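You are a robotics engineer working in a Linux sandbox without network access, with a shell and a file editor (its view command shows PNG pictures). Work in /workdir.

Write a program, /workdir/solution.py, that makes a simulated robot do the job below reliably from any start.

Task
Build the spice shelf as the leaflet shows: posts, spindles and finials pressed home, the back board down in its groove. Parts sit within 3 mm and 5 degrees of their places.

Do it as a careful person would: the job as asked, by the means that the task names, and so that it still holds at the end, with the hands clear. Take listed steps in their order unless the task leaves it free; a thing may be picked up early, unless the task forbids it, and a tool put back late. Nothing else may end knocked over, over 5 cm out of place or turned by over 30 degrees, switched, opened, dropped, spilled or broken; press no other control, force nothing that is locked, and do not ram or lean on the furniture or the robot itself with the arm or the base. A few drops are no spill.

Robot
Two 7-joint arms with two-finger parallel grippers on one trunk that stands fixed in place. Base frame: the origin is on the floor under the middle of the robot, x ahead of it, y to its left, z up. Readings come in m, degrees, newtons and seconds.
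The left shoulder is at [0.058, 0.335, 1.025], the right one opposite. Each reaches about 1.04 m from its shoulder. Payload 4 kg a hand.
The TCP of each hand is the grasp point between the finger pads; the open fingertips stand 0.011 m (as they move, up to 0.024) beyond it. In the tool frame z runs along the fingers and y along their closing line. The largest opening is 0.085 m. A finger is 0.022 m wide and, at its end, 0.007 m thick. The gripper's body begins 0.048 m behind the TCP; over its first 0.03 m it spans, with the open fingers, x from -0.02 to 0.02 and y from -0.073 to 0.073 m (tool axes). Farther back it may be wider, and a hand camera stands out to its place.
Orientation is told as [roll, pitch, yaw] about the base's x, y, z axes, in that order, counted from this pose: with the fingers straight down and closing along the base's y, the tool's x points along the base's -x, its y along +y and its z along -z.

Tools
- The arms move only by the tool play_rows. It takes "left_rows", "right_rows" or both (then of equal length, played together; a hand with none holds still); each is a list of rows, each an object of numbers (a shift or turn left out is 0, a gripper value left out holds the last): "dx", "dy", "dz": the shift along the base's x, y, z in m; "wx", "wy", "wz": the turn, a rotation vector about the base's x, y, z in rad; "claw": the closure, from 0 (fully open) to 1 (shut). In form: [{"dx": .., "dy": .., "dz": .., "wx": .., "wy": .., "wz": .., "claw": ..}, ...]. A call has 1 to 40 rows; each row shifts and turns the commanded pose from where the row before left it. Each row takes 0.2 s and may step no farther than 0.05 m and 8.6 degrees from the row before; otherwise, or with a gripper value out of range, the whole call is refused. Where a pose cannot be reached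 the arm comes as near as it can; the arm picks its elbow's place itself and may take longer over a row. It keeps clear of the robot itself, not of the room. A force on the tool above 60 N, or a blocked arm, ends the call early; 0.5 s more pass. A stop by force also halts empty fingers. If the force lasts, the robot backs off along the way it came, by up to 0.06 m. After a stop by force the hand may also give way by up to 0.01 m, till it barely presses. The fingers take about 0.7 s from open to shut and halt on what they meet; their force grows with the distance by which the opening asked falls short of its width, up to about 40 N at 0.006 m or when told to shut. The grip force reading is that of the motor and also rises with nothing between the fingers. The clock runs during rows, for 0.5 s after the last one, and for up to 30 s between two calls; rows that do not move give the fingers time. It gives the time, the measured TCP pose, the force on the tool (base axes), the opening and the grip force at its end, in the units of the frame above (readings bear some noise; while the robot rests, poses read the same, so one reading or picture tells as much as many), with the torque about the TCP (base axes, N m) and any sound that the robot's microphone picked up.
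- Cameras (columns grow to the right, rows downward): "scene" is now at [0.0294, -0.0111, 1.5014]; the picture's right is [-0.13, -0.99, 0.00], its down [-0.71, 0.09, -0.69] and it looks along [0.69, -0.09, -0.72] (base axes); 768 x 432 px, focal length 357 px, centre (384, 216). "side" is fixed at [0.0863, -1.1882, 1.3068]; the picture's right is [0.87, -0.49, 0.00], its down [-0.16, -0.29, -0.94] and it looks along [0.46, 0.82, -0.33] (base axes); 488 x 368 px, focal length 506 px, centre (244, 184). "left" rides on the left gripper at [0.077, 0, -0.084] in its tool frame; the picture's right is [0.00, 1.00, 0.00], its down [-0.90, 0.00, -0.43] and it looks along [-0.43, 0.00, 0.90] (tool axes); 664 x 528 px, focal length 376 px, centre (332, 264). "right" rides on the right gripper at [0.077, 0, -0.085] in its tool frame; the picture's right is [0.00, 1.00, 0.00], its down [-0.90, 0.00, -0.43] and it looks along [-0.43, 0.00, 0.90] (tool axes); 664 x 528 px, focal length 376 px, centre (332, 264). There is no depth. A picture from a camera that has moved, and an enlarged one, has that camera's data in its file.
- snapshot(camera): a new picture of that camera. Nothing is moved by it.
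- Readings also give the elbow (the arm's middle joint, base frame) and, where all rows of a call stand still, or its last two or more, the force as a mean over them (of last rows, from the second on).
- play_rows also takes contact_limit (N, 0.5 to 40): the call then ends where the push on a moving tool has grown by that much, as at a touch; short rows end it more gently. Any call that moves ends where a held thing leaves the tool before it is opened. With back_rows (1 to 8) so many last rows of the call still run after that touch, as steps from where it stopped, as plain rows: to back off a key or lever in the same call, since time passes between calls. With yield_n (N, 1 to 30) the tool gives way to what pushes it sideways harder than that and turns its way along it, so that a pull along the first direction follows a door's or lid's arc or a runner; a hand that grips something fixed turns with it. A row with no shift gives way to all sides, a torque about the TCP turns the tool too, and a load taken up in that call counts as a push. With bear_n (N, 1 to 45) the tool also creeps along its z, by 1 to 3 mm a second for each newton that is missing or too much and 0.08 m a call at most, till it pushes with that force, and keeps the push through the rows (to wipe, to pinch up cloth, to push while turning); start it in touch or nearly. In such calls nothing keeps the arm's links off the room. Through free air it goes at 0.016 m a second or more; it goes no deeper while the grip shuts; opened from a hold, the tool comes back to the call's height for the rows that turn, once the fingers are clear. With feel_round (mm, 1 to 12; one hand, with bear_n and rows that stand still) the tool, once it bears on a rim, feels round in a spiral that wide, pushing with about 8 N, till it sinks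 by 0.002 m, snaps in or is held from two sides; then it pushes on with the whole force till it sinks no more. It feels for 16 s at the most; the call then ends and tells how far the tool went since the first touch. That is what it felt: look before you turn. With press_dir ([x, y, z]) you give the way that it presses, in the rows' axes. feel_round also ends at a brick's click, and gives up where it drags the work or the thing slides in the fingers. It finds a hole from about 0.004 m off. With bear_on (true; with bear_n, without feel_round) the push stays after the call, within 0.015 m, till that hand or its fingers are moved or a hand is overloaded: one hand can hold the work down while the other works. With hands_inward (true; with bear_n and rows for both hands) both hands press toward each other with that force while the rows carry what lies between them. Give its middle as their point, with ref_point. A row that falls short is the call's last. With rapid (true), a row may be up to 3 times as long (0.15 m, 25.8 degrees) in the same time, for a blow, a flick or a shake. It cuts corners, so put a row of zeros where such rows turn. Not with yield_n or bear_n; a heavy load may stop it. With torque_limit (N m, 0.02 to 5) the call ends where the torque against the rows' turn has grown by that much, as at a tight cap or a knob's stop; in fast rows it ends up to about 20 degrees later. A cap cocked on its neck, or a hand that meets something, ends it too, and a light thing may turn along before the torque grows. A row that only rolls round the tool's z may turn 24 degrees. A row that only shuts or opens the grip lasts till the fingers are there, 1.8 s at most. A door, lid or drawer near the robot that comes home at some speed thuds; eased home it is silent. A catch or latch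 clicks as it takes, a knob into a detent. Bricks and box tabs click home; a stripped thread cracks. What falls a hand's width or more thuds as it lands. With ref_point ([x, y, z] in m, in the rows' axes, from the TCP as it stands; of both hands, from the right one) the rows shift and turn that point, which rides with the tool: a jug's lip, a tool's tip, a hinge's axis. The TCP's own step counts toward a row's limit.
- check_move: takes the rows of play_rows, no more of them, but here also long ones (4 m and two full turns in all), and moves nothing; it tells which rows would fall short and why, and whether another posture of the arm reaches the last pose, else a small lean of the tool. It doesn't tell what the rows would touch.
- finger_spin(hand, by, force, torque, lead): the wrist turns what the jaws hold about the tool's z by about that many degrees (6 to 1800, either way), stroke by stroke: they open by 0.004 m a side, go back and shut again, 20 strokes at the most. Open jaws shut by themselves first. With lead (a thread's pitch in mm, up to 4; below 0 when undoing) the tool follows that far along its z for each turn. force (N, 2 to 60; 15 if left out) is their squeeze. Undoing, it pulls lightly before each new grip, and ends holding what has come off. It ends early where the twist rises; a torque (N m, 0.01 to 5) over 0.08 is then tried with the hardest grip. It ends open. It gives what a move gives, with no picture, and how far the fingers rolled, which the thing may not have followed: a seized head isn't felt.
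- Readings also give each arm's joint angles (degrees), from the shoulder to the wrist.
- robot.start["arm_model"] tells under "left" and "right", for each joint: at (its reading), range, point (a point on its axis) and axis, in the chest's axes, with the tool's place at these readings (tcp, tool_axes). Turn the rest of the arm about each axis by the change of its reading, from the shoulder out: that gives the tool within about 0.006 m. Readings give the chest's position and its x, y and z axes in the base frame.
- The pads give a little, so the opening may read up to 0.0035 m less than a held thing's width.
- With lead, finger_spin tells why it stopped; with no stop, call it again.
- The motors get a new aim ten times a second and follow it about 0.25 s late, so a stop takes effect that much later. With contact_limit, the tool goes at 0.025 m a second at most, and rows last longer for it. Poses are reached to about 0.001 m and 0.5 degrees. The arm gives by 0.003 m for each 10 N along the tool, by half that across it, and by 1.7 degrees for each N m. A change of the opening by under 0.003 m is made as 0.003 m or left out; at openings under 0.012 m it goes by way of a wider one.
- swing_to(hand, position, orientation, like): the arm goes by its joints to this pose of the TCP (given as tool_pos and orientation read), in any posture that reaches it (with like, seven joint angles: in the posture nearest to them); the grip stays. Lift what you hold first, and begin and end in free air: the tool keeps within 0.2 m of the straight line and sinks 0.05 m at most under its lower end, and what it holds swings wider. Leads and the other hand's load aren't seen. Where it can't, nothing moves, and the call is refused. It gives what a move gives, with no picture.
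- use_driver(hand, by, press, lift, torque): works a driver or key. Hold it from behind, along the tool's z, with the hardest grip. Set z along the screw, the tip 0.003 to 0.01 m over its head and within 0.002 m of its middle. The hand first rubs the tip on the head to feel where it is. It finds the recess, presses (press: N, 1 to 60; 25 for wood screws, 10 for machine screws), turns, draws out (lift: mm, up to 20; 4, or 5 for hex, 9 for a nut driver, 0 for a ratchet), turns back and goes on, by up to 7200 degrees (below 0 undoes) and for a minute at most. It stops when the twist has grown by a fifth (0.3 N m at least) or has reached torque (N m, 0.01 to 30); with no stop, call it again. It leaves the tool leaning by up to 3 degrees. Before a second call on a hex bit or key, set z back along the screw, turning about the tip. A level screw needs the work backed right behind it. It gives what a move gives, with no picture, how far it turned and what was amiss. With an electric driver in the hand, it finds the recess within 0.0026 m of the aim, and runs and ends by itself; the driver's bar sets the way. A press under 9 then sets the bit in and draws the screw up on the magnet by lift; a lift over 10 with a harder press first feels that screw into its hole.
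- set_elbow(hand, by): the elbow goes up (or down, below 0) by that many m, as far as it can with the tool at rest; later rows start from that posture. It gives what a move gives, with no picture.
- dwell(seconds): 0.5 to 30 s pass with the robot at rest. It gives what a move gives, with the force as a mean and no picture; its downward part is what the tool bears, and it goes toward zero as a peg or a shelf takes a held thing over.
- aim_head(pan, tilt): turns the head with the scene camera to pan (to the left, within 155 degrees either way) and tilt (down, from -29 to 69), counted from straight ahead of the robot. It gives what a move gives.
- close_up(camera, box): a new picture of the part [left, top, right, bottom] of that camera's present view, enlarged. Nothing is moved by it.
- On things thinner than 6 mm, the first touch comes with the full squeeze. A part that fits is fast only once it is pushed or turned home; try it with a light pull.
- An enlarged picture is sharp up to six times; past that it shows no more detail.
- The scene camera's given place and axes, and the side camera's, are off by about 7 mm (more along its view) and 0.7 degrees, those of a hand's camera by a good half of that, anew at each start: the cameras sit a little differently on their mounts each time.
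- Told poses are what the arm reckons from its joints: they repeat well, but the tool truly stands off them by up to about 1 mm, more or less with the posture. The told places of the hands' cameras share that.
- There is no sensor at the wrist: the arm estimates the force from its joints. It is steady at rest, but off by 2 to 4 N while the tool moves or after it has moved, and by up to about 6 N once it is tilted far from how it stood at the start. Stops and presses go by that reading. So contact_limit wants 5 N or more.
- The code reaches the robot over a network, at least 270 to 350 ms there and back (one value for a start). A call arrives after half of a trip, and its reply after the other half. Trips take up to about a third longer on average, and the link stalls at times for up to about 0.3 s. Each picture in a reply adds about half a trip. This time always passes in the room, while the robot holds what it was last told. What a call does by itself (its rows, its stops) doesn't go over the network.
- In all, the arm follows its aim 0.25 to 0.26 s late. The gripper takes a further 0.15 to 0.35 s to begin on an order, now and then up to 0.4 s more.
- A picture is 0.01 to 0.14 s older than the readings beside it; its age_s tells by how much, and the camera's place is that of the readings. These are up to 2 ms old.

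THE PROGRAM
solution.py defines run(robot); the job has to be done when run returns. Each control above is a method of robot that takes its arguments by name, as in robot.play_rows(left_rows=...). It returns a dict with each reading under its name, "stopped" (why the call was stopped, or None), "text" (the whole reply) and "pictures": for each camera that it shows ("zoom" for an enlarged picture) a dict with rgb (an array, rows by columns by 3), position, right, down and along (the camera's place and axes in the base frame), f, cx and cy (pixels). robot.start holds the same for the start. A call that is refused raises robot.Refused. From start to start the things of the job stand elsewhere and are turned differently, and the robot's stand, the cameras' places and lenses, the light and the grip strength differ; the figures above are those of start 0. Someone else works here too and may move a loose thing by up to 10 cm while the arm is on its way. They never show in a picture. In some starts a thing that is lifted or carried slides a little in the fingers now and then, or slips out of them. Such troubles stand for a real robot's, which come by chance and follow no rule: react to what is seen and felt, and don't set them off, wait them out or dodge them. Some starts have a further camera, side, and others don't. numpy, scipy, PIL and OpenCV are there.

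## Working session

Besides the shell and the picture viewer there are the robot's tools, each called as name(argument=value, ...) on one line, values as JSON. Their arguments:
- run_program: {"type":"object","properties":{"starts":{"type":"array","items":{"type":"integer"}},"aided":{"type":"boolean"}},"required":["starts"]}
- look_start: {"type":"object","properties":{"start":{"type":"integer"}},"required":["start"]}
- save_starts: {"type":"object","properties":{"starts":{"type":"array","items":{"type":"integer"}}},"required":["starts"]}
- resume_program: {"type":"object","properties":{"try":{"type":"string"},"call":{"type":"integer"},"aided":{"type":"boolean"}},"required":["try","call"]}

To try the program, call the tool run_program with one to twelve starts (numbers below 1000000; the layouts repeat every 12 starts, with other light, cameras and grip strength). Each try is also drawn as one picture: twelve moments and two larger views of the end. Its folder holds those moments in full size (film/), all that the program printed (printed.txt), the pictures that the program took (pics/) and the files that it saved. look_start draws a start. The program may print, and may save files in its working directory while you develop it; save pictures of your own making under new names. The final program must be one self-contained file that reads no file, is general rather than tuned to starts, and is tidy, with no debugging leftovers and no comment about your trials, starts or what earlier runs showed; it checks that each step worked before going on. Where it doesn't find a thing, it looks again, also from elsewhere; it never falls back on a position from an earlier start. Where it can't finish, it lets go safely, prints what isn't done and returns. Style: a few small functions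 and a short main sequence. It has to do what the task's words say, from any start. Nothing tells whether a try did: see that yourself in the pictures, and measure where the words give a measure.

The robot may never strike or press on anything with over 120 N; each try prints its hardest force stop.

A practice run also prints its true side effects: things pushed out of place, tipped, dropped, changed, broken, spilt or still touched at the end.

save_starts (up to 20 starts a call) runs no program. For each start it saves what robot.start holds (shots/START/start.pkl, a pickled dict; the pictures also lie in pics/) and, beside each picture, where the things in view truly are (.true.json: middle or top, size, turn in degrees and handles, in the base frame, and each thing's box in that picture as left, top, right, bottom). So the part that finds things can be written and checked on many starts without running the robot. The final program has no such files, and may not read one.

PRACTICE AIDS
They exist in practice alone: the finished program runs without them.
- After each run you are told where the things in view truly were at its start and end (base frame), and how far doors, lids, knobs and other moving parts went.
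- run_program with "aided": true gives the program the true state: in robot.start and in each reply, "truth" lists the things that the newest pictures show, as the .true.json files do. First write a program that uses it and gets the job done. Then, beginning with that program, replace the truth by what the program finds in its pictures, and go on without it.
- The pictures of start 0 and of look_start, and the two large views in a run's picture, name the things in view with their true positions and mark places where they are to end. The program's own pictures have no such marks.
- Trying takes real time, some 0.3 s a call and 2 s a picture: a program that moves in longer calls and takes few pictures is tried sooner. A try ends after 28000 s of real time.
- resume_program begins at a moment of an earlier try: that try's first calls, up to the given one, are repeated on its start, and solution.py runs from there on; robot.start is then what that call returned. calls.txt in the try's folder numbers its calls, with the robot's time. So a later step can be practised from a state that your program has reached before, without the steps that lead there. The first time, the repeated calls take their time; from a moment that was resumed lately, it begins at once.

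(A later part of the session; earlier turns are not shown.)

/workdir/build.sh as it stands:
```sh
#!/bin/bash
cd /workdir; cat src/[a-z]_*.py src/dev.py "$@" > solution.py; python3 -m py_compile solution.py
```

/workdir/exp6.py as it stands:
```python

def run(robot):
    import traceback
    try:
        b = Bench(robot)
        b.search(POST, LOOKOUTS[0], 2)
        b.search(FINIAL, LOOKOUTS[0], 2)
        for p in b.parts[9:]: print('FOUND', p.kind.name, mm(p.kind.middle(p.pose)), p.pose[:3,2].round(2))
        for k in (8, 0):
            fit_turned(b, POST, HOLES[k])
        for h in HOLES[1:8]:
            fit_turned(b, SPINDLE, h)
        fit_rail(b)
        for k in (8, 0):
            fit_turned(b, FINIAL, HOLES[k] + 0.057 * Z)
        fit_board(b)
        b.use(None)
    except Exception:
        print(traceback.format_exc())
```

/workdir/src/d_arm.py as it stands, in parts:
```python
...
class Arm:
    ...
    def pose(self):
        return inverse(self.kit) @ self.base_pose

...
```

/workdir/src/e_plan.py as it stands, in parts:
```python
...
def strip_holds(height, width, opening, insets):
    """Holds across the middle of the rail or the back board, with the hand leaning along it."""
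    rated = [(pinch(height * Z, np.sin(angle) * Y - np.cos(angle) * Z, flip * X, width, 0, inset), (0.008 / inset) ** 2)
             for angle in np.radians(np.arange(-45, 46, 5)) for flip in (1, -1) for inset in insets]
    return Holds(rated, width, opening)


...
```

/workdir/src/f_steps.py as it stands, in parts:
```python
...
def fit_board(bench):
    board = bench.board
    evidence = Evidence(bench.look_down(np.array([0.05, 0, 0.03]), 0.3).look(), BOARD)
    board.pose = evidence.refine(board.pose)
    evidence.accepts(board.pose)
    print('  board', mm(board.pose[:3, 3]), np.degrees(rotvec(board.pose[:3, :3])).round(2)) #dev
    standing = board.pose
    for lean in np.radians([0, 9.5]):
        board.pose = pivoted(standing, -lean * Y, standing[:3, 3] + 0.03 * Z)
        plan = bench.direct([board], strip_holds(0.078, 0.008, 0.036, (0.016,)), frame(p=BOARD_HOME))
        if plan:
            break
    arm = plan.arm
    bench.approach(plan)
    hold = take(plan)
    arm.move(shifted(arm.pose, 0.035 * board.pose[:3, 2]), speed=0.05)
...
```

```bash
cd /workdir && cut -c1-160 runs/008_start1/log.txt | tail -52 | head -31; ls runs/008_start1/pics | tr '\n' ' '
```

```text
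cal t 35.7 p [-57.7 -79.6  66.4] off [0. 0. 0.] [0. 0. 0.] F [0.6 0.6 1. ] w 85.2 0.1 q [ 14  46 -11  78  11  41  -2]
True 5 [ 0.714  -0.0279  0.777 ] [ 0.      0.     -0.0843] [-0.   3.8 -0.2] [-0.1431  0.1997 -0.0078] 0.1220966227118922
look t 38.6 p [  78.6 -128.1  120.5] off [0. 0. 0.] [0. 0. 0.] F [-1.3  0.2  0.7] w 85.2 0.1 q [ 9 52 -9 59  9 45 -2]
inf 0.7438571490141018
above t 44.9 p [ 98.  -30.7 124.7] off [0. 0. 0.] [0. 0. 0.] F [ 0.9  2.  -0.1] w 29.7 0.0 q [  9  79 -36   1   8  87  80] right hand out of reach, approached a
[-12.   -0.7  46.7]
at t 47.3 p [104.5 -30.7  91. ] off [0. 0. 0.] [0. 0. 0.] F [ 0.7 -0.3  0.3] w 29.7 0.1 q [  9  82 -36   2   8  84  82] right hand out of reach, approached as f
   T arched back board [0.825, -0.03, 0.796] -90.0 0 [0.752, 0.84]
   T oak shelf board [0.715, -0.03, 0.761] -90.0 0 [0.752, 0.77]
   T shelf kit board [0.715, -0.03, 0.756] -90.0 0 [0.74, 0.772]
loose t 50.2 p [104.5 -30.7  91.1] off [0.  0.  0.1] [0. 0. 0.] F [ 0.8 -0.3  0.2] w 12.9 0.0 q [  9  82 -36   2   8  84  82]
pull 1 t 52.6 p [105.  -30.4  78.3] off [-2.  -0.4  0.3] [ 0.1 -0.5 -0.3] F [ 0.3  0.9 -1.1] w 12.9 0.0 q [  8  81 -36   6   8  80  82]
   T arched back board [0.824, -0.03, 0.796] -90.0 1 [0.752, 0.84]
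pull 2 t 54.1 p [102.9 -30.4  78.1] off [-1.1 -0.4  0.1] [ 0.1 -0.1  0.1] F [2.2 0.5 0.1] w 12.9 0.0 q [  9  82 -36   2   8  83  82]
   T arched back board [0.823, -0.03, 0.796] -90.0 2 [0.752, 0.84]
pull 3 t 55.6 p [ 99.8 -30.2  78.4] off [-1.2 -0.2  0.4] [0.1 0.  0.2] F [0.4 1.1 0.1] w 12.9 0.0 q [  7  80 -36   9   7  79  82]
   T arched back board [0.822, -0.03, 0.796] -90.0 5 [0.752, 0.84]
pull 4 t 57.0 p [ 97.9 -29.9  78.2] off [-0.1  0.1  0.2] [ 0.1 -0.1  0.1] F [3.  0.6 0.3] w 12.9 1.0 q [  6  79 -36  13   7  77  82]
   T arched back board [0.821, -0.03, 0.796] -90.0 6 [0.752, 0.84]
pull 5 t 58.4 p [ 96.8 -29.9  78. ] off [1.8 0.1 0. ] [ 0.2 -0.3  0. ] F [ 7.3  2.3 -1.2] w 13.2 3.1 q [  5  78 -36  16   7  75  81]
   T arched back board [0.821, -0.03, 0.796] -90.0 7 [0.752, 0.84]
   T arched back board [0.821, -0.03, 0.796] -90.0 7 [0.752, 0.84]
   T oak shelf board [0.715, -0.03, 0.761] -90.0 0 [0.752, 0.77]
   T shelf kit board [0.715, -0.03, 0.756] -90.0 0 [0.74, 0.772]
shut t 62.2 p [101.1 -29.8  78.2] off [-0.9  0.2  0.2] [ 0.2  0.2 -0. ] F [-0.5  0.7  0.6] w 8.4 41.8 q [  8  81 -36   5   7  82  82]
   T arched back board [0.822, -0.03, 0.796] -90.0 6 [0.752, 0.84]
   T oak shelf board [0.715, -0.03, 0.761] -90.0 0 [0.752, 0.77]
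   T shelf kit board [0.715, -0.03, 0.756] -90.0 0 [0.74, 0.772]
lift 1 t 65.1 p [100.7 -30.1  82.1] off [-0.6 -0.1 -0.8] [ 0.2  0.3 -0.1] F [ 0.2  0.8 -2.6] w 8.1 42.6 q [  8  81 -36   5   7  82  82]
   T arched back board [0.821, -0.03, 0.8] -90.0 6 [0.756, 0.844]
lift 2 t 66.6 p [100.5 -29.9  87.8] off [-0.1  0.1 -0.1] [ 0.   0.2 -0. ] F [-0.7  0.6 -1.9] w 8.1 41.0 q [  8  81 -35   4   7  83  82]
000_left.json 000_left.png 000_right.json 000_right.png 000_scene.json 000_scene.png 000_side.json 000_side.png 006_right.json 006_right.png 009_right.json 009_right.png 012_right.json 012_right.png 014_right.json 014_right.png 017_zoom.json 017_zoom.png 021_right.json 021_right.png 023_right.json 023_right.png 024_side.json 024_side.png 025_zoom.json 025_zoom.png 034_side.json 034_side.png 035_zoom.json 035_zoom.png 039_side.json 039_side.png 040_zoom.json 040_zoom.png 041_right.json 041_right.png 052_side.json 052_side.png 053_zoom.json 053_zoom.png 054_right.json 054_right.png 055_zoom.json 055_zoom.png 058_side.json 058_side.png 059_zoom.json 059_zoom.png 060_right.json 060_right.png 061_zoom.json 061_zoom.png 062_zoom.json 062_zoom.png 
```

```bash
cd /workdir && sed -i 's/np.radians(\[0, 9.5\])/np.radians([0, 9, 10, 11, 12.5])/' src/f_steps.py && sed -i 's/np.arange(-45, 46, 5)/np.arange(-50, 51, 5)/' src/e_plan.py && ./build.sh exp6.py
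```

```text
(no output)
```

run_program(starts=[0,1,6,7], aided=true)

```text
start 0: the program ran to its end; ended at 383 s after 181 calls; force stops 1, the hardest at 71 N; side effects: none; picture: runs/011_start0/film.png
truly, at the start (base frame, m): gallery rail middle [0.605, -0.13, 0.77], turned -90.0 degrees; arched back board middle [0.825, -0.13, 0.796], turned -90.0 degrees; turned spindle middle [0.675, 0.24, 0.786], turned -90.0 degrees; turned spindle middle [0.675, 0.194, 0.786], turned -90.0 degrees; turned spindle middle [0.675, 0.148, 0.786], turned -90.0 degrees; turned spindle middle [0.675, 0.102, 0.786], turned -90.0 degrees; turned spindle middle [0.75, 0.217, 0.786], turned -90.0 degrees; turned spindle middle [0.75, 0.171, 0.786], turned -90.0 degrees; turned spindle middle [0.75, 0.125, 0.786], turned -90.0 degrees; corner post middle [0.77, -0.358, 0.762], turned 177.0 degrees; brass finial middle [0.685, -0.37, 0.763], turned -143.0 degrees; corner post middle [0.825, -0.482, 0.762], turned -111.0 degrees; brass finial middle [0.511, -0.237, 0.75], turned 35.0 degrees; lettered mug middle [0.44, 0.895, 0.978], turned -38.0 degrees; water bottle middle [0.581, 0.914, 1.046], turned 20.0 degrees; water bottle cap middle [0.581, 0.914, 1.168], turned 20.0 degrees
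truly, at the end (base frame, m): gallery rail middle [0.615, -0.138, 0.77], turned -90.0 degrees; arched back board middle [0.839, -0.139, 0.796], turned -90.0 degrees; turned spindle middle [0.688, -0.058, 0.793], turned -119.0 degrees; turned spindle middle [0.688, -0.138, 0.793], turned -153.0 degrees; turned spindle middle [0.687, -0.218, 0.793], turned -151.0 degrees; turned spindle middle [0.686, -0.258, 0.793], turned 179.0 degrees; turned spindle middle [0.688, -0.098, 0.793], turned -102.0 degrees; turned spindle middle [0.678, 0.01, 0.801], turned -137.0 degrees; turned spindle middle [0.687, -0.178, 0.793], turned -140.0 degrees; corner post middle [0.689, 0.024, 0.8], turned -95.0 degrees; brass finial middle [0.694, -0.379, 0.763], turned -144.0 degrees; corner post middle [0.686, -0.3, 0.799], turned 149.0 degrees; brass finial middle [0.511, -0.237, 0.75], turned 35.0 degrees; oak shelf board middle [0.726, -0.138, 0.761], turned -91.0 degrees; shelf kit board middle [0.726, -0.139, 0.756], turned -90.0 degrees; spice shelf leaflet middle [1.002, -0.103, 0.873], turned -98.0 degrees
truly, parts that move: laser bracket slides from 0 (shut) to 160 (open) mm: -0 at the start, -0 to -0 on the way, -0 at the end

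start 1: the program ran to its end; ended at 317 s after 151 calls; force stops 0; side effects: none; picture: runs/011_start1/film.png
truly, at the start (base frame, m): gallery rail middle [0.605, -0.03, 0.77], turned -90.0 degrees; arched back board middle [0.825, -0.03, 0.796], turned -90.0 degrees; turned spindle middle [0.675, 0.34, 0.786], turned -90.0 degrees; turned spindle middle [0.675, 0.294, 0.786], turned -90.0 degrees; turned spindle middle [0.675, 0.248, 0.786], turned -90.0 degrees; turned spindle middle [0.675, 0.202, 0.786], turned -90.0 degrees; turned spindle middle [0.75, 0.317, 0.786], turned -90.0 degrees; turned spindle middle [0.75, 0.271, 0.786], turned -90.0 degrees; turned spindle middle [0.75, 0.225, 0.786], turned -90.0 degrees; corner post middle [0.788, -0.261, 0.762], turned -67.0 degrees; brass finial middle [0.58, -0.295, 0.763], turned -64.0 degrees; corner post middle [0.831, -0.405, 0.762], turned 158.0 degrees; brass finial middle [0.73, -0.253, 0.763], turned 152.0 degrees
truly, at the end (base frame, m): gallery rail middle [0.605, -0.03, 0.77], turned -90.0 degrees; arched back board middle [0.825, -0.03, 0.796], turned -90.0 degrees; turned spindle middle [0.676, -0.029, 0.793], turned -171.0 degrees; turned spindle middle [0.676, 0.011, 0.793], turned -130.0 degrees; turned spindle middle [0.676, -0.109, 0.793], turned -153.0 degrees; turned spindle middle [0.676, -0.149, 0.793], turned 178.0 degrees; turned spindle middle [0.75, 0.317, 0.786], turned -90.0 degrees; turned spindle middle [0.75, 0.271, 0.786], turned -90.0 degrees; turned spindle middle [0.75, 0.225, 0.786], turned -90.0 degrees; corner post middle [0.676, -0.191, 0.799], turned -54.0 degrees; brass finial middle [0.58, -0.295, 0.763], turned -64.0 degrees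; corner post middle [0.676, 0.133, 0.799], turned -127.0 degrees; brass finial middle [0.73, -0.253, 0.763], turned 152.0 degrees; oak shelf board middle [0.714, -0.029, 0.761], turned -90.0 degrees; shelf kit board middle [0.715, -0.03, 0.756], turned -90.0 degrees; spice shelf leaflet middle [0.999, 0.036, 0.873], turned -86.0 degrees

start 6: the program ran to its end; ended at 583 s after 271 calls; force stops 1, the hardest at 76 N; side effects: none; picture: runs/011_start6/film.png
truly, at the start (base frame, m): gallery rail middle [0.605, 0.02, 0.77], turned -90.0 degrees; arched back board middle [0.825, 0.02, 0.796], turned -90.0 degrees; turned spindle middle [0.675, 0.39, 0.786], turned -90.0 degrees; turned spindle middle [0.675, 0.344, 0.786], turned -90.0 degrees; turned spindle middle [0.675, 0.298, 0.786], turned -90.0 degrees; turned spindle middle [0.675, 0.252, 0.786], turned -90.0 degrees; turned spindle middle [0.75, 0.367, 0.786], turned -90.0 degrees; turned spindle middle [0.75, 0.321, 0.786], turned -90.0 degrees; turned spindle middle [0.75, 0.275, 0.786], turned -90.0 degrees; corner post middle [0.84, -0.182, 0.762], turned -32.0 degrees; brass finial middle [0.584, -0.2, 0.763], turned -177.0 degrees; corner post middle [0.761, -0.362, 0.762], turned 52.0 degrees; brass finial middle [0.622, -0.21, 0.763], turned 71.0 degrees
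truly, at the end (base frame, m): gallery rail middle [0.651, 0.018, 0.821], turned -92.0 degrees; arched back board middle [0.753, 0.036, 0.806], turned -90.0 degrees; turned spindle middle [0.653, 0.097, 0.793], turned -166.0 degrees; turned spindle middle [0.652, 0.057, 0.793], turned -178.0 degrees; turned spindle middle [0.651, 0.018, 0.793], turned -148.0 degrees; turned spindle middle [0.649, -0.062, 0.793], turned 177.0 degrees; turned spindle middle [0.669, 0.146, 0.776], turned -28.0 degrees; turned spindle middle [0.65, -0.022, 0.793], turned -148.0 degrees; turned spindle middle [0.648, -0.102, 0.793], turned -128.0 degrees; corner post middle [0.646, -0.144, 0.799], turned -148.0 degrees; brass finial middle [0.655, 0.179, 0.839], turned -138.0 degrees; corner post middle [0.655, 0.179, 0.799], turned 178.0 degrees; brass finial middle [0.646, -0.144, 0.839], turned 77.0 degrees

start 7: the program ran to its end; ended at 75 s after 28 calls; force stops 0; side effects: none; picture: runs/011_start7/film.png
truly, at the start (base frame, m): gallery rail middle [0.52, 0.406, 0.77], turned -45.0 degrees; arched back board middle [0.675, 0.562, 0.796], turned -45.0 degrees; turned spindle middle [0.308, 0.718, 0.786], turned -45.0 degrees; turned spindle middle [0.34, 0.685, 0.786], turned -45.0 degrees; turned spindle middle [0.373, 0.653, 0.786], turned -45.0 degrees; turned spindle middle [0.405, 0.62, 0.786], turned -45.0 degrees; turned spindle middle [0.377, 0.754, 0.786], turned -45.0 degrees; turned spindle middle [0.41, 0.722, 0.786], turned -45.0 degrees; turned spindle middle [0.442, 0.689, 0.786], turned -45.0 degrees; corner post middle [0.845, 0.38, 0.762], turned -149.0 degrees; brass finial middle [0.695, 0.269, 0.763], turned 133.0 degrees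; corner post middle [0.926, 0.263, 0.762], turned -149.0 degrees; brass finial middle [0.691, 0.21, 0.763], turned -1.0 degrees; oak shelf board middle [0.598, 0.484, 0.761], turned -45.0 degrees; shelf kit board middle [0.598, 0.484, 0.756], turned -45.0 degrees; spice shelf leaflet middle [0.828, 0.658, 0.873], turned -38.0 degrees
truly, at the end (base frame, m): gallery rail middle [0.52, 0.406, 0.77], turned -45.0 degrees; arched back board middle [0.675, 0.562, 0.796], turned -45.0 degrees; turned spindle middle [0.308, 0.718, 0.786], turned -45.0 degrees; turned spindle middle [0.34, 0.685, 0.786], turned -45.0 degrees; turned spindle middle [0.373, 0.653, 0.786], turned -45.0 degrees; turned spindle middle [0.405, 0.62, 0.786], turned -45.0 degrees; turned spindle middle [0.377, 0.754, 0.786], turned -45.0 degrees; turned spindle middle [0.41, 0.722, 0.786], turned -45.0 degrees; turned spindle middle [0.442, 0.689, 0.786], turned -45.0 degrees; corner post middle [0.835, 0.38, 0.762], turned -175.0 degrees; brass finial middle [0.695, 0.269, 0.763], turned 133.0 degrees; corner post middle [0.456, 0.572, 0.799], turned -7.0 degrees; brass finial middle [0.691, 0.21, 0.763], turned -1.0 degrees; spice shelf leaflet middle [0.828, 0.658, 0.873], turned -38.0 degrees; oak shelf board middle [0.598, 0.484, 0.761], turned -45.0 degrees; shelf kit board middle [0.598, 0.484, 0.756], turned -45.0 degrees
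```

```bash
cd /workdir; cat > lg.sh <<'EOF'
#!/bin/bash
# compact log
grep -v -e '^      q' -e '^    grip' -e '^    view' -e adjust -e swing $1/log.txt | awk '!/^    play/ || (/stopped|reach|heard/ && !/as much as was asked/)' | sed -e 's/; the commanded pose.*//' -e 's/(right hand)//;s/(left hand)//' -e 's/ q \[[^]]*\]//' -e 's/ off \[[^]]*\] \[[^]]*\]//' -e 's/| hold.*//' -e 's/ z -*0\.[0-9]//g' -e 's/  */ /g' -e 's/\[ /[/g' | cut -c1-200 | tr '\n' ';' | sed -e 's/;PLAN/\nPLAN/g;s/;Trace/\nTrace/'; echo
EOF
for s in 0 1 7; do echo "=== $s"; ./lg.sh runs/011_start$s; done
```

```text
=== 0
FOUND finial [-30. -240.2 -7.2] [0. 0. 1.];FOUND post [58.4 -231.5 -8. ] [-0.74 0.67 0. ];FOUND post [107.2 -348.1 -8. ] [0.51 -0.86 0. ];FOUND finial [-204.3 -106.7 -20. ] [0.77 -0.63 0. ]
PLAN post right direct w20 cost 5.0 part [58. -232. -8.] [-0.74 0.67 0. ] ; pick p[36 -212 7] tilt 50 az -42 cam az -42 | place p[-35 147 54] tilt 40 az 100 cam az -80 ; shift [-0.1 -0.1 0. ] [-0. 0. 0.2]; took 19.4 [28.5 0. 57.8]; holes 2 [-0. -0.1 0.1]; touch [0.4 0.3 1.2]; pressed [0.1 1. -3.8] True
PLAN post right relay w20 cost 7.4 part [107. -348. -8.] [0.51 -0.86 0. ] ; pick p[108 -350 10] tilt 30 az -59 cam az -59 | place p[-90 -322 10] tilt 30 az -102 cam az -102 ; shift [-9.5 -5.3 0. ] [0. -0. -0.1]
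PLAN post right relay w20 cost 7.3 part [98. -353. -8.] [0.51 -0.86 0. ] ; pick p[99 -356 10] tilt 30 az -59 cam az -59 | place p[-89 -338 10] tilt 30 az 77 cam az 77 ; shift [-0.1 0.2 0. ] [-0. 0. -0.1]; took 19.8 [-39.4 0. -2. ]
PLAN post right direct w20 cost 3.2 part [-90. -340. -8.] [0.23 0.97 0. ] ; pick p[-87 -328 10] tilt 30 az -103 cam az 77 | place p[-54 -153 36] tilt 60 az -30 cam az -30 ; shift [-7.9 2.2 0. ] [0. -0. -0.9]
PLAN post right direct w20 cost 3.2 part [-98. -338. -8.] [0.25 0.97 0. ] ; pick p[-95 -326 10] tilt 30 az -104 cam az 76 | place p[-54 -153 36] tilt 60 az -30 cam az -30 ; shift [-0.2 0.2 0. ] [-0. -0. 0.2]; took 19.8 [-30.6 0. 38.3]; holes 5 [0.3 -0.4 0. ]; touch [0.1 -0.3 1.7]; pressed [1.8 -1. -6.1] True
PLAN spindle right direct w14 cost 0.9 part [-40. 232. 16.] [0. 0. 1.] ; pick p[-42 228 26] tilt 20 az 60 cam az 60 | place p[-42 -118 32] tilt 20 az -30 cam az -30 ; shift [0.4 0.1 0. ] [0. 0. 0.]; took 12.9 [-10.2 0. 39.7]; holes 5 [0.3 -0.7 -0.1]; touch [0.3 0.1 1.2]; pressed [-0.3 0. -0.6] True
PLAN spindle right direct w14 cost 0.9 part [-40. 278. 16.] [0. 0. 1.] ; pick p[-43 275 26] tilt 20 az 40 cam az 40 | place p[-42 -79 32] tilt 20 az -20 cam az -20 ; shift [0.5 -0.2 0. ] [0. 0. 0.]; took 12.5 [-10.6 -0. 39.9]; holes 4 [0.1 -0.6 -0.2]; touch [0.1 -0.2 1.4]; pressed [-0.3 -0.3 -0.3] True
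PLAN spindle right direct w14 cost 1.2 part [35. 255. 16.] [0. 0. 1.] ; pick p[30 252 25] tilt 30 az 30 cam az 30 | place p[-44 -38 31] tilt 30 az -20 cam az -20 ; shift [0.4 -0.4 0. ] [0. 0. 0.]; took 12.9 [-15.6 0. 37.6]; holes 4 [-0.2 -0.8 0.2]; touch [0.2 0.3 0.8]; pressed [-0.1 0.3 -0.6] True
PLAN spindle right direct w14 cost 1.2 part [-40. 324. 16.] [0. 0. 1.] ; pick p[-44 320 25] tilt 30 az 40 cam az 40 | place p[-44 2 31] tilt 30 az -20 cam az -20 ; shift [0.4 -0. 0. ] [0. 0. 0.]; took 12.5 [-14.8 0. 37.7]; holes 4 [-0.1 -0.8 0. ]; touch [0.7 -0.3 6.9]; feel r t 251.6 p [-45.4 1.9 30.6] F [1.3 -0.3 0.8] w 12.5 the right tool went since the first touch: [-0.0023, 0.0005, -0.0014] heard: snap stopped in row 10 : it sank and bears again, or is held fro; pressed [-1.6 0.7 -0.4] True
PLAN spindle left direct w14 cost 1.4 part [35. 347. 16.] [0. 0. 1.] ; pick p[31 348 26] tilt 20 az -20 cam az -20 | place p[-42 42 32] tilt 20 az -30 cam az -30 ; shift [1.7 0.1 0. ] [0. 0. 0.]; took 12.5 [-10.6 -0. 40. ]; holes 3 [-0.1 0. -0.2]; touch [-0.2 -0.1 1.5]; pressed [0.3 -0.2 -0.1] True
PLAN spindle left direct w14 cost 0.7 part [-40. 370. 16.] [0. 0. 1.] ; pick p[-42 370 26] tilt 10 az -10 cam az -10 | place p[-40 81 32] tilt 10 az -40 cam az -40 ; shift [1.4 0.6 0. ] [0. 0. 0.]; took 12.5 [-5.1 -0. 41.2]; holes 2 [0.2 0.2 -0.2]; touch [0.3 -0. 1.3]; pressed [0.3 -0.2 -0.1] True
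PLAN spindle left direct w14 cost 0.7 part [35. 301. 16.] [0. 0. 1.] ; pick p[33 301 26] tilt 10 az -10 cam az -10 | place p[-39 122 32] tilt 10 az -70 cam az -70 ; shift [1.2 0.2 0. ] [0. 0. 0.]; took 12.5 [-5.5 0. 41.7]; holes 1 [1.4 0.5 -0. ]; play l t 348.7 p [-38.5 142.3 85.8] F [-4.9 2.9 5.1] w 12.5 stops so far: 1, the hardest at 71 N stopped in row 4 : the force on the tool passed its limit at 71 N (the readings are from after the sto; touch [-1.4 19.7 52.7]; feel l t 367.3 p [-35.3 142.6 86.4] F [-0.4 -1.6 4.8] w 12.5 the left tool went since the first touch: [0.0008, -0.0001, 0.0005] heard: pop stops so far: 1, the hardest at 71 N; pressed [-0.2 16.6 37.6] True
PLAN rail right direct w20 cost 2.1 part [-110. 0. 0.] [0. 0. 1.] ; pick p[-110 0 14] tilt 0 az 0 cam az 90 | place p[-38 0 66] tilt 0 az 0 cam az 90 ; rail holes 7; spindles [[11.8, -7.9, -0.0]]; shift [10.2 -8. -0.1] [0. 0. -0.3]
Traceback (most recent call last):; File "solution.py", line 1126, in run; fit_rail(b); ~~~~~~~~^^^; File "solution.py", line 1030, in fit_rail; tool = shifted(placing(plan, hold), np.median(errors, 0)); ~~~~~~~^^^^^^^^^^^^; File "solution.py", line 940, in placing; frame(plan.place[:3, :3] @ inverse(plan.pick)[:3, :3] @ plan.start[:3, :3], plan.goal[:3, 3]) @ inverse(hold); ~~~~~~~^^^^^^; File "solution.py", line 63, in inverse; return frame(T[:3, :3].T, -T[:3, :3].T @ T[:3, 3]); ~^^^^^^^^;TypeError: 'NoneType' object is not subscriptable;;
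=== 1
FOUND finial [-134.3 -265.5 -7.2] [0. 0. 1.];FOUND finial [15.5 -223.2 -7.2] [0. 0. 1.];FOUND post [69.5 -228.5 -8. ] [0.79 -0.61 0. ];FOUND post [117.1 -380.4 -8. ] [-0.11 0.99 0. ]
PLAN post right direct w20 cost 6.7 part [117. -380. -8.] [-0.11 0.99 0. ] ; pick p[112 -370 12] tilt 31 az -67 cam az 91 | place p[-54 149 35] tilt 60 az 40 cam az 40 ; shift [0.2 0.6 0. ] [-0. -0. 0.1]; took 19.2 [-27.6 0. 40.2]; holes 5 [-0.4 -0.1 0.1]; touch [0.9 0.3 1.3]; pressed [2.2 1.7 -4.4] True
PLAN post right relay w20 cost 6.8 part [70. -228. -8.] [0.79 -0.61 0. ] ; pick p[77 -234 11] tilt 10 az -38 cam az -38 | place p[-71 -221 11] tilt 10 az 97 cam az 97 ; shift [-6.6 -8.1 0. ] [0. 0. -0.]
PLAN post right relay w20 cost 7.0 part [63. -237. -8.] [0.79 -0.61 0. ] ; pick p[75 -246 11] tilt 10 az -38 cam az -38 | place p[-72 -215 11] tilt 10 az 97 cam az 97 ; shift [-0.2 0. 0. ] [-0. 0. 0.1]; took 19.5 [-50.9 -0. 10.4]
PLAN post right direct w20 cost 3.2 part [-70. -230. -8.] [-0.13 0.99 0. ] ; pick p[-72 -218 10] tilt 30 az -83 cam az 97 | place p[-55 -156 36] tilt 60 az -20 cam az -20 ; shift [14.7 2.1 0. ] [0. 0. 0.6]
PLAN post right direct w20 cost 3.2 part [-55. -228. -8.] [-0.14 0.99 0. ] ; pick p[-57 -216 10] tilt 30 az -82 cam az 98 | place p[-55 -156 36] tilt 60 az -20 cam az -20 ; shift [-0.2 -0.4 0. ] [-0. -0. -0.2]; took 19.5 [-30.3 0. 38.6]; holes 5 [0.1 -0.1 0.1]; touch [0.2 -0.5 1.1]; pressed [1.9 -0.2 -14.2] True
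PLAN spindle right direct w14 cost 1.2 part [-40. 232. 16.] [0. 0. 1.] ; pick p[-42 226 25] tilt 30 az 70 cam az 70 | place p[-44 -118 31] tilt 30 az -20 cam az -20 ; shift [-0.5 0.1 0. ] [0. 0. 0.]; took 12.3 [-15.6 0. 37.9]; holes 4 [0.4 -0.3 0. ]; touch [-0. 0.1 -0.2]; pressed [-0. 0.1 -0.2] True
PLAN spindle right direct w14 cost 1.3 part [-40. 278. 16.] [0. 0. 1.] ; pick p[-44 274 25] tilt 30 az 40 cam az 40 | place p[-44 -78 31] tilt 30 az -20 cam az -20 ; shift [-0.3 0.1 0. ] [0. 0. 0.]; took 12.3 [-15.1 0. 37.9]; holes 4 [0. 0.1 -0.2]; touch [0.4 0.1 1.2]; pressed [-0. 0. -0.5] True
PLAN spindle left direct w14 cost 1.3 part [35. 255. 16.] [0. 0. 1.] ; pick p[33 254 26] tilt 10 az 30 cam az 30 | place p[-40 -39 32] tilt 10 az -40 cam az -40 ; shift [-1.5 5.8 0. ] [0. 0. 0.]
PLAN spindle left direct w14 cost 0.7 part [34. 261. 16.] [0. 0. 1.] ; pick p[32 260 26] tilt 10 az 39 cam az 39 | place p[-40 -39 32] tilt 10 az -40 cam az -40 
PLAN spindle left direct w14 cost 0.7 part [-40. 324. 16.] [0. 0. 1.] ; pick p[-42 323 26] tilt 10 az 30 cam az 30 | place p[-40 -39 32] tilt 10 az -40 cam az -40 ; shift [-1.7 5.8 0. ] [0. 0. 0.]
PLAN spindle left direct w14 cost 0.7 part [35. 301. 16.] [0. 0. 1.] ; pick p[33 300 26] tilt 10 az 30 cam az 30 | place p[-40 -39 32] tilt 10 az -40 cam az -40 ; shift [-1.4 6.2 0. ] [0. 0. 0.]
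PLAN spindle left direct w14 cost 0.7 part [34. 307. 16.] [0. 0. 1.] ; pick p[32 306 26] tilt 10 az 34 cam az 34 | place p[-40 -39 32] tilt 10 az -40 cam az -40 
PLAN spindle left direct w14 cost 0.7 part [35. 347. 16.] [0. 0. 1.] ; pick p[33 347 26] tilt 10 az -0 cam az -0 | place p[-40 -39 32] tilt 10 az -40 cam az -40 
PLAN spindle left direct w14 cost 0.7 part [-42. 330. 16.] [0. 0. 1.] ; pick p[-43 328 26] tilt 10 az 39 cam az 39 | place p[-40 -39 32] tilt 10 az -40 cam az -40 ; shift [0.6 0. 0. ] [0. 0. 0.]; took 12.3 [-5.6 0. 41. ]; holes 5 [-0.3 0.3 0.2]; touch [0. -0.2 0.9]; pressed [0. -0.1 -0.5] True
PLAN spindle left direct w14 cost 0.7 part [-40. 370. 16.] [0. 0. 1.] ; pick p[-42 370 26] tilt 10 az -0 cam az -0 | place p[-40 1 32] tilt 10 az -40 cam az -40 
PLAN spindle left direct w14 cost 0.7 part [-40. 284. 16.] [0. 0. 1.] ; pick p[-42 284 26] tilt 10 az -0 cam az -0 | place p[-40 1 32] tilt 10 az -40 cam az -40 ; shift [-1.2 0. -0. ] [0. 0. 0.]; took 12.9 [-5.4 -0. 41.7]; holes 4 [-0.3 0.2 0. ]; touch [0.2 0. 1.1]; pressed [1.4 -1.1 -6.8] True
Traceback (most recent call last):; File "solution.py", line 1125, in run; fit_turned(b, SPINDLE, h); ~~~~~~~~~~^^^^^^^^^^^^^^^; File "solution.py", line 997, in fit_turned; plan = bench.plan(kind, seat); File "solution.py", line 900, in plan; raise Unfinished(f"no {kind.name} can be gripped");<run_path>.Unfinished: no spindle can be gripped;;
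=== 7
FOUND finial [-126.8 -259.9 -7.2] [0. 0. 1.];FOUND finial [-82.1 -220.7 -7.2] [0. 0. 1.];FOUND post [105.7 -244.2 -8. ] [-0.64 -0.77 0. ];FOUND post [78.5 -393.2 -8. ] [-0.29 0.96 0. ]
PLAN post left direct w20 cost 3.0 part [78. -393. -8.] [-0.29 0.96 0. ] ; pick p[73 -376 7] tilt 50 az -73 cam az -73 | place p[-28 150 42] tilt 40 az 130 cam az -50 ; shift [0.4 -0.8 0. ] [-0. -0. -0.2]; took 19.5 [20.5 0. 49.2]; holes 3 [-0.7 0.2 0.3]; touch [0.3 -0.1 1.2]; pressed [1. -1.3 -16.4] True
PLAN post left relay w76 cost 8.1 part [106. -244. -8.] [-0.64 -0.77 0. ] ; pick p[104 -249 1] tilt 20 az -40 cam az -40 | place p[-85 -304 1] tilt 10 az -85 cam az -85 ; shift [-7.6 6.5 0. ] [-0. -0. -0.1]
Traceback (most recent call last):; File "solution.py", line 1123, in run; fit_turned(b, POST, HOLES[k]); ~~~~~~~~~~^^^^^^^^^^^^^^^^^^^; File "solution.py", line 997, in fit_turned; plan = bench.plan(kind, seat); File "solution.py", line 900, in plan; raise Unfinished(f"no {kind.name} can be gripped");<run_path>.Unfinished: no post can be gripped;;
```

```bash
cd /workdir && ./lg.sh runs/011_start6
```

```text
FOUND finial [-130.3 -220.5 -7.2] [0. 0. 1.];FOUND finial [-92.7 -230.4 -7.2] [0. 0. 1.];FOUND post [121. -200.5 -8. ] [0.9 -0.43 0. ];FOUND post [41.3 -383. -8. ] [0.99 0.16 0. ]
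PLAN post right relay w76 cost 7.9 part [41. -383. -8.] [0.99 0.16 0. ] ; pick p[47 -386 1] tilt 10 az -81 cam az -81 | place p[-65 -365 0] tilt 0 az 0 cam az -1 ; shift [0.1 0.2 0. ] [-0. -0. 0.3]; took 76.0 [-5.6 38. 8.8]
PLAN post right direct w20 cost 3.2 part [-70. -370. -8.] [0.02 1. 0. ] ; pick p[-70 -358 10] tilt 30 az -91 cam az 89 | place p[-52 150 36] tilt 60 az 40 cam az 40 ; shift [-8.3 1.1 0. ] [0. -0. 0.1]
PLAN post right direct w20 cost 3.1 part [-78. -369. -8.] [0.02 1. 0. ] ; pick p[-78 -357 10] tilt 30 az -91 cam az 89 | place p[-52 150 36] tilt 60 az 40 cam az 40 ; shift [-0.1 -0.2 0. ] [-0. 0. -0.1]; took 19.2 [-29.4 0. 37.9]; holes 5 [-0.5 0.2 -0. ]; touch [-0.2 0.2 0.8]; play r t 97.8 p [-49.3 153.7 20.5] F [-5.9 -5.9 23. ] w 18.8 heard: snap; pressed [3.1 3.2 -14.9] True
PLAN post right relay w20 cost 10.9 part [121. -200. -8.] [0.9 -0.43 0. ] ; pick p[136 -212 13] tilt 22 az -0 cam az -29 | place p[-82 -281 13] tilt 20 az 96 cam az 96 ; shift [-4.5 -8.5 0. ] [0. 0. -0.5]
PLAN post right relay w20 cost 10.1 part [116. -209. -8.] [0.9 -0.44 0. ] ; pick p[126 -218 13] tilt 22 az -1 cam az -30 | place p[-81 -287 13] tilt 20 az 96 cam az 96 ; shift [-0.2 -0.4 0. ] [0. -0. 0.2]; took 19.6 [-50.5 0. 4.3]
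PLAN post right direct w20 cost 3.2 part [-80. -300. -8.] [-0.1 1. 0. ] ; pick p[-81 -288 10] tilt 30 az -84 cam az 96 | place p[-56 -159 36] tilt 60 az -10 cam az -10 ; shift [-1.6 -0.3 0. ] [0. -0. -0.3]; took 19.2 [-30.2 -0. 38.4]; holes 5 [-0.6 0.5 -0.4]; touch [0.6 0.5 1.6]; pressed [2.7 0.3 -15.2] True
PLAN spindle left direct w14 cost 1.4 part [35. 255. 16.] [0. 0. 1.] ; pick p[31 254 26] tilt 20 az 20 cam az 20 | place p[-42 -118 32] tilt 20 az -30 cam az -30 ; shift [-6.3 0.9 -0. ] [0. 0. 0.]
PLAN spindle left direct w14 cost 0.9 part [29. 256. 16.] [0. 0. 1.] ; pick p[25 256 26] tilt 20 az 4 cam az 4 | place p[-42 -118 32] tilt 20 az -30 cam az -30 ; shift [-0.6 -0.5 0. ] [0. 0. 0.]; took 12.8 [-9.9 0. 40.3]; holes 5 [2.8 -1.4 1.2]; touch [0.3 -0.9 7.1]; feel l t 224.8 p [-39.9 -117.4 25.7] F [-1.4 -1.6 0.3] w 12.8 the left tool went since the first touch: [-0.0013, 0.0026, -0.0149] heard: snap stopped in row 10 : it sank and bears again, or is held ; pressed [-0.9 1.8 -7.7] True
PLAN spindle left direct w14 cost 0.7 part [-40. 232. 16.] [0. 0. 1.] ; pick p[-42 231 26] tilt 10 az 30 cam az 30 | place p[-40 -79 32] tilt 10 az -40 cam az -40 ; shift [-5.8 -0.8 0. ] [0. 0. 0.]
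PLAN spindle left direct w14 cost 0.7 part [-46. 231. 16.] [0. 0. 1.] ; pick p[-48 230 26] tilt 10 az 33 cam az 33 | place p[-40 -79 32] tilt 10 az -40 cam az -40 ; shift [0.3 -0.4 0. ] [0. 0. 0.]; took 12.8 [-5.1 0. 41.3]; holes 6 [1.1 -1.2 0.7]; touch [0.8 0.3 8. ]; feel l t 260.0 p [-38.5 -79.3 30.9] F [-0.5 -0.6 0.4] w 12.4 the left tool went since the first touch: [-0.0008, -0.0002, -0.0095] heard: snap stopped in row 10 : it sank and bears again, or is held ; pressed [0.1 0.6 -2.4] True
PLAN spindle left direct w14 cost 0.7 part [35. 301. 16.] [0. 0. 1.] ; pick p[33 300 26] tilt 10 az 30 cam az 30 | place p[-40 -39 32] tilt 10 az -40 cam az -40 ; shift [-7.4 1. 0. ] [0. 0. 0.]
PLAN spindle left direct w14 cost 0.7 part [28. 302. 16.] [0. 0. 1.] ; pick p[26 301 26] tilt 10 az 16 cam az 16 | place p[-40 -39 32] tilt 10 az -40 cam az -40 ; shift [-0.4 -0.5 0. ] [0. 0. 0.]; took 12.4 [-5.2 0. 40.8]; holes 5 [-0.1 -2.2 1. ]; touch [0.3 -0.5 8.1]; feel l t 296.4 p [-38.3 -38.4 30. ] F [-1.3 -0.9 -3. ] w 12.4 the left tool went since the first touch: [0.0011, 0.003, -0.011] heard: snap stopped in row 10 : it sank and bears again, or is held fro; pressed [1.3 2.5 -3.1] True
PLAN spindle left direct w14 cost 0.7 part [-40. 278. 16.] [0. 0. 1.] ; pick p[-42 277 26] tilt 10 az 30 cam az 30 | place p[-40 1 32] tilt 10 az -40 cam az -40 ; shift [-7. -0.8 0. ] [0. 0. 0.]
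PLAN spindle left direct w14 cost 0.7 part [-47. 277. 16.] [0. 0. 1.] ; pick p[-49 276 26] tilt 10 az 19 cam az 19 | place p[-40 1 32] tilt 10 az -40 cam az -40 ; shift [0.1 -0.5 0. ] [0. 0. 0.]; took 12.4 [-5.4 0. 40.9]; holes 4 [-0.1 -1.3 0.9]; touch [0.5 0.3 0.5]; pressed [1.8 -0.5 -8.2] True
PLAN spindle left direct w14 cost 0.6 part [-40. 324. 16.] [0. 0. 1.] ; pick p[-40 324 27] tilt 0 az 0 cam az 40 | place p[-38 40 33] tilt 0 az 0 cam az -60 ; shift [-7.3 -0.7 0. ] [0. 0. 0.]
PLAN spindle left direct w14 cost 0.6 part [-47. 323. 16.] [0. 0. 1.] ; pick p[-47 323 27] tilt 0 az 0 cam az 29 | place p[-38 40 33] tilt 0 az 0 cam az -60 ; shift [-0.3 -0.8 -0. ] [0. 0. 0.]; took 12.8 [-0.3 0. 42.3]; holes 3 [-2.3 -1.2 0.2]; touch [0.8 0.4 1. ]; pressed [2.2 -0.8 -10.2] True
PLAN spindle left direct w14 cost 0.6 part [-40. 370. 16.] [0. 0. 1.] ; pick p[-40 370 27] tilt 0 az 0 cam az 10 | place p[-38 80 33] tilt 0 az 0 cam az -60 ; shift [-9.1 -1. 0. ] [0. 0. 0.]
PLAN spindle left direct w14 cost 0.6 part [-49. 369. 16.] [0. 0. 1.] ; pick p[-49 369 27] tilt 0 az 0 cam az 11 | place p[-38 80 33] tilt 0 az 0 cam az -60 ; shift [0.1 -0.4 0. ] [0. 0. 0.]; took 12.4 [0.1 0. 41.8]; holes 2 [-3.4 -1. 0.1]; touch [0.5 0.3 1. ]; pressed [1.6 -0.5 -9.4] True
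PLAN spindle left direct w14 cost 0.7 part [35. 347. 16.] [0. 0. 1.] ; pick p[33 347 26] tilt 10 az -0 cam az -0 | place p[-39 122 32] tilt 10 az -70 cam az -70 ; shift [-8.7 1.1 0. ] [0. 0. 0.]
PLAN spindle left direct w14 cost 0.7 part [26. 348. 16.] [0. 0. 1.] ; pick p[24 348 26] tilt 10 az -3 cam az -3 | place p[-39 122 32] tilt 10 az -70 cam az -70 ; shift [-0.1 -0.5 0. ] [0. 0. 0.]; took 12.8 [-5.5 -0. 41.7]; holes 1 [-4.3 -0.9 0. ]; play l t 423.9 p [-48.1 153.7 91.7] F [-4.7 1.2 4.4] w 12.8 stops so far: 1, the hardest at 76 N stopped in row 2 : the force on the tool passed its limit at 76 N (the readings are from after the sto; touch [-4. 32.6 58.8]; feel l t 442.8 p [-46.9 152.3 92.5] F [0. -0.1 8.8] w 12.8 the left tool went since the first touch: [-0.0006, -0.0011, 0.0007] stops so far: 1, the hardest at 76 N; pressed [-2.6 31.4 58.3] True
PLAN rail left direct w20 cost 1.6 part [-110. 0. 0.] [0. 0. 1.] ; pick p[-110 2 14] tilt 10 az -90 cam az -90 | place p[-38 2 65] tilt 10 az -90 cam az -90 ; rail holes 6; spindles [[0.6, -2.7, -0.0], [0.3, -2.9, -0.0]]; shift [-0.1 -2.8 0.2] [0. 0. -0.1]; took 20.0 [-0.8 0. 20.7]; rail holes 3; in hand [-0.7 -0.2 -0.2] [-0.27 0.1 -1.85]; touch [0.7 -0.5 22.4]
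PLAN finial left direct w20 cost 1.7 part [-130. -220. -7.] [0. 0. 1.] ; pick p[-130 -221 10] tilt 10 az -47 cam az -47 | place p[-38 162 85] tilt 10 az -10 cam az -10 ; shift [4.9 -2.7 0. ] [0. 0. 0.]
PLAN finial left direct w20 cost 1.9 part [-125. -223. -7.] [0. 0. 1.] ; pick p[-129 -219 9] tilt 10 az -45 cam az -45 | place p[-44 162 84] tilt 10 az -0 cam az -0 ; shift [0.2 0.1 -0. ] [0. 0. 0.]; took 20.0 [0.6 0. 28.3]; touch [1.4 -0.7 20.7]; feel l t 499.7 p [-45.9 161. 81.6] F [-1.7 0.1 0.9] w 20.0 the left tool went since the first touch: [-0.0028, -0.0007, -0.0233] heard: snap, snap stops so far: 1, the hardest at 76 N stopped in row ; pressed [-2.3 -1. -3.1] True
PLAN finial right direct w20 cost 1.7 part [-93. -230. -7.] [0. 0. 1.] ; pick p[-90 -230 10] tilt 0 az 0 cam az 13 | place p[-35 -161 85] tilt 0 az 0 cam az 20 ; shift [0.7 0.5 0. ] [0. 0. 0.]; took 20.0 [-3.5 0. 28.6]; touch [0.7 0.1 1.5]; pressed [1.4 0.5 -4.6] True; play r t 531.7 p [-34.7 -160. 124.9] F [-0.9 -0.8 -0.7] w 31.2 heard: snap stops so far: 1, the hardest at 76 N; board [110.8 -0.4 -18. ] [0. 0. 0.06]
PLAN back board right direct w8 cost 4.0 part [109. -0. 21.] [-0.22 0. 0.98] ; pick p[99 -6 64] tilt 51 az 80 cam az 105 | place p[38 -6 75] tilt 50 az 90 cam az 90 ; shift [0. 0. 0.] [-0. -0. -0.]; took 9.6 [-60.2 0. 58.8]; play r t 552.6 p [88.9 -10.4 65.5] F [2.7 2. -0.2] w 8.4 stops so far: 2, the hardest at 76 N stopped in row 6 : the arm was blocked; flat [-0.1 0.4 -0.5]; wall 15.0; depth [38.3 16.5 -8.2] [0.8 -0.13 -0.2 ];
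```

```bash
cd /workdir && tail -32 runs/011_start6/log.txt | cut -c1-250 | sed 's/stops so far[^N]*N//'; grep -n -B1 -A1 "pressed" runs/011_start6/log.txt | head -12 | cut -c1-260
```

```text
    play r t 534.6 p [ 21.4 -14.3 221.5] off [-0.4 -0.   0.6] [ 0.1  0.3 -0.3] F [-0.7 -1.5 -0.5] w 31.2 q [ 11  54 -47  47  44  66 -18] 
    grip r t 536.5 p [ 21.3 -14.1 221. ] off [-0.1  0.2 -0.5] [-0.  -0.   0.3] F [-0.5 -0.9 -2.6] w 85.2 q [ 11  55 -47  47  44  66 -18] 
    view 68
      q back board [110.8  -0.4  21.4] [0. 0. 1.] 0.77 0.56
  board [110.8  -0.4 -18. ] [0.   0.   0.06]
PLAN back board right direct w8 cost 4.0 part [109.  -0.  21.] [-0.22  0.    0.98] 
   pick p[99 -6 64] tilt 51 az 80 cam az 105 z 0.7 | place p[38 -6 75] tilt 50 az 90 cam az 90 z 0.8 | hold [-59.8   0.   57.9]
    grip r t 539.5 p [ 21.2 -14.2 220.8] off [-0.2  0.1 -0.7] [-0.  -0.   0.3] F [-0.3 -0.8 -2.6] w 36.0 q [ 11  55 -47  47  44  66 -18] 
    play r t 543.9 p [ 99.2  -5.4 113.6] off [-0.2  1.  -0.1] [-0.1 -0.2  0. ] F [-0.4 -0.4 -2.5] w 36.0 q [  0  85 -81  21  34  67  84] 
    view 69
  shift [0. 0. 0.] [-0. -0. -0.]
    play r t 545.9 p [99.8 -6.5 94. ] off [ 0.4 -0.1  0.3] [0.4 0.2 0. ] F [-1.2 -1.  -0.6] w 36.0 q [  0  87 -81  21  33  66  86] 
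    play r t 548.4 p [99.5 -6.6 63.6] off [ 0.1 -0.2 -0.1] [-0.1  0.2  0.1] F [-0.7 -0.2 -0.4] w 36.0 q [  0  89 -80  22  33  64  87] 
    grip r t 550.1 p [100.2  -6.7  64.8] off [ 0.7 -0.1  1.2] [ 0.1  0.8 -0.1] F [ 4.3  2.6 -0.8] w 9.6 q [  1  89 -80  20  33  66  87] 
  took 9.6 [-60.2   0.   58.8]
    play r t 552.6 p [ 88.9 -10.4  65.5] off [ -3.7  -3.7 -33.5] [-0.3  3.2 -1.1] F [ 2.7  2.  -0.2] w 8.4 q [ -1  88 -79  23  32  66  83]  stopped in row 6 (right hand): the arm was blocked; the commanded pose is 
    play r t 554.9 p [20.  -6.  99.2] off [-0.   0.3  0.3] [ 0.2 -0.5  0.2] F [-1.1  0.7 -3.3] w 8.0 q [ -8  84 -78  42  31  63  70] 
    play r t 556.4 p [19.9 -6.3 95.9] off [-0.1  0.   0. ] [-0.3 -0.1  0.3] F [ 0.6 -0.6 -3.1] w 8.0 q [ -8  84 -78  41  31  63  70] 
    play r t 558.4 p [19.9 -5.9 83.4] off [-0.   0.4 17.5] [ 0.2 -0.2 -0. ] F [-2.   1.2 -2.1] w 8.0 q [ -8  85 -77  42  31  62  71]  stopped in row 1 (right hand): the force on the tool changed by as much as was a
  flat [-0.1  0.4 -0.5]
    play r t 560.5 p [ 31.2 -15.3  98.7] off [-0.2 -0.8 -0. ] [ 0.   0.  -0.1] F [-2.   0.6 -3.4] w 8.0 q [ -9  82 -76  46  33  58  71] 
    play r t 564.1 p [ 26.3 -14.4  86.7] off [-0.1  0.1 -0. ] [ 0.2 -0.1 -0.3] F [ 0.4  0.4 -2.6] w 8.0 q [-10  82 -76  48  33  56  71] 
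    play r t 566.5 p [26.  13.1 87.2] off [-0.3  0.6  0.5] [ 0.1 -0.1 -0.3] F [-0.5  0.6 -4. ] w 8.0 q [ -7  82 -75  46  33  55  70] 
  wall 15.0
    play r t 570.8 p [37.3  8.9 79.4] off [-0.2  0.3  0. ] [ 0.2 -0.1 -0.2] F [-0.7 -1.  -2.5] w 8.0 q [ -3  86 -77  34  29  65  73] 
    play r t 572.6 p [38.1  9.  75.1] off [ 0.6  0.4 15.7] [ 0.8 -0.1 -0.2] F [-2.4  0.1 -0.2] w 8.0 q [ -3  86 -77  33  28  65  74]  stopped in row 2 (right hand): the force on the tool changed by as much as was a
  depth [38.3 16.5 -8.2] [ 0.8  -0.13 -0.2 ]
    view 70 | board [38 16 36] tilt 0
    grip r t 574.9 p [38.1  9.  75.2] off [0.6 0.4 0.1] [ 0.3 -0.1 -0.2] F [-1.   0.1 -0.9] w 36.4 q [ -3  86 -76  33  29  65  74] 
    play r t 576.7 p [ 38.7   9.2 120. ] off [ 0.6  0.2 -0.2] [ 0.6 -0.2 -0.1] F [-0.7 -0.9 -1.7] w 36.4 q [ -3  83 -76  32  27  67  72] 
    view 71
    play r t 582.5 p [-276.1 -332.8  280.1] off [-0.5 -0.1  0.1] [-0.   0.2 -0.2] F [-0.8  0.7 -0.2] w 36.4 q [-39  18 -55  93  15  78 -15] 
63-    play r t 97.8 p [-49.3 153.7  20.5] off [ 3.3  3.  24.3] [ 1.5 -1.6  0.1] F [-5.9 -5.9 23. ] w 18.8 q [ 48  64  15  91   7 -37 -18] heard: snap
64:  pressed [  3.1   3.2 -14.9] True
65-    view 10 | post [-37 163  29] tilt 0
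--
108-    play r t 162.2 p [ -53.8 -158.1   20.7] off [ 2.1 -0.2 23.2] [-0.5 -2.1 -0.6] F [-2.1 -2.3  1. ] w 18.8 q [  29   60  -10  112  129   63 -166] heard: snap stopped in row 3 (right hand): the force on the tool changed by as much as was asked; the command
109:  pressed [  2.7   0.3 -15.2] True
110-    view 16 | post [ -38 -161   29] tilt 0
--
149-    feel l t 224.8 p [ -39.9 -117.4   25.7] off [0. 0. 0.] [0. 0. 0.] F [-1.4 -1.6  0.3] w 12.8 q [ 32  59  -7  62  12  37 -11] the left tool went since the first touch: [-0.0013, 0.0026, -0.0149] heard: snap stopped in row 10 (left hand): it sank and bear
150:  pressed [-0.9  1.8 -7.7] True
151-    view 24 | spindle [ -34 -120   22] tilt 0 | post [ -33 -162   29] tilt 0
--
```

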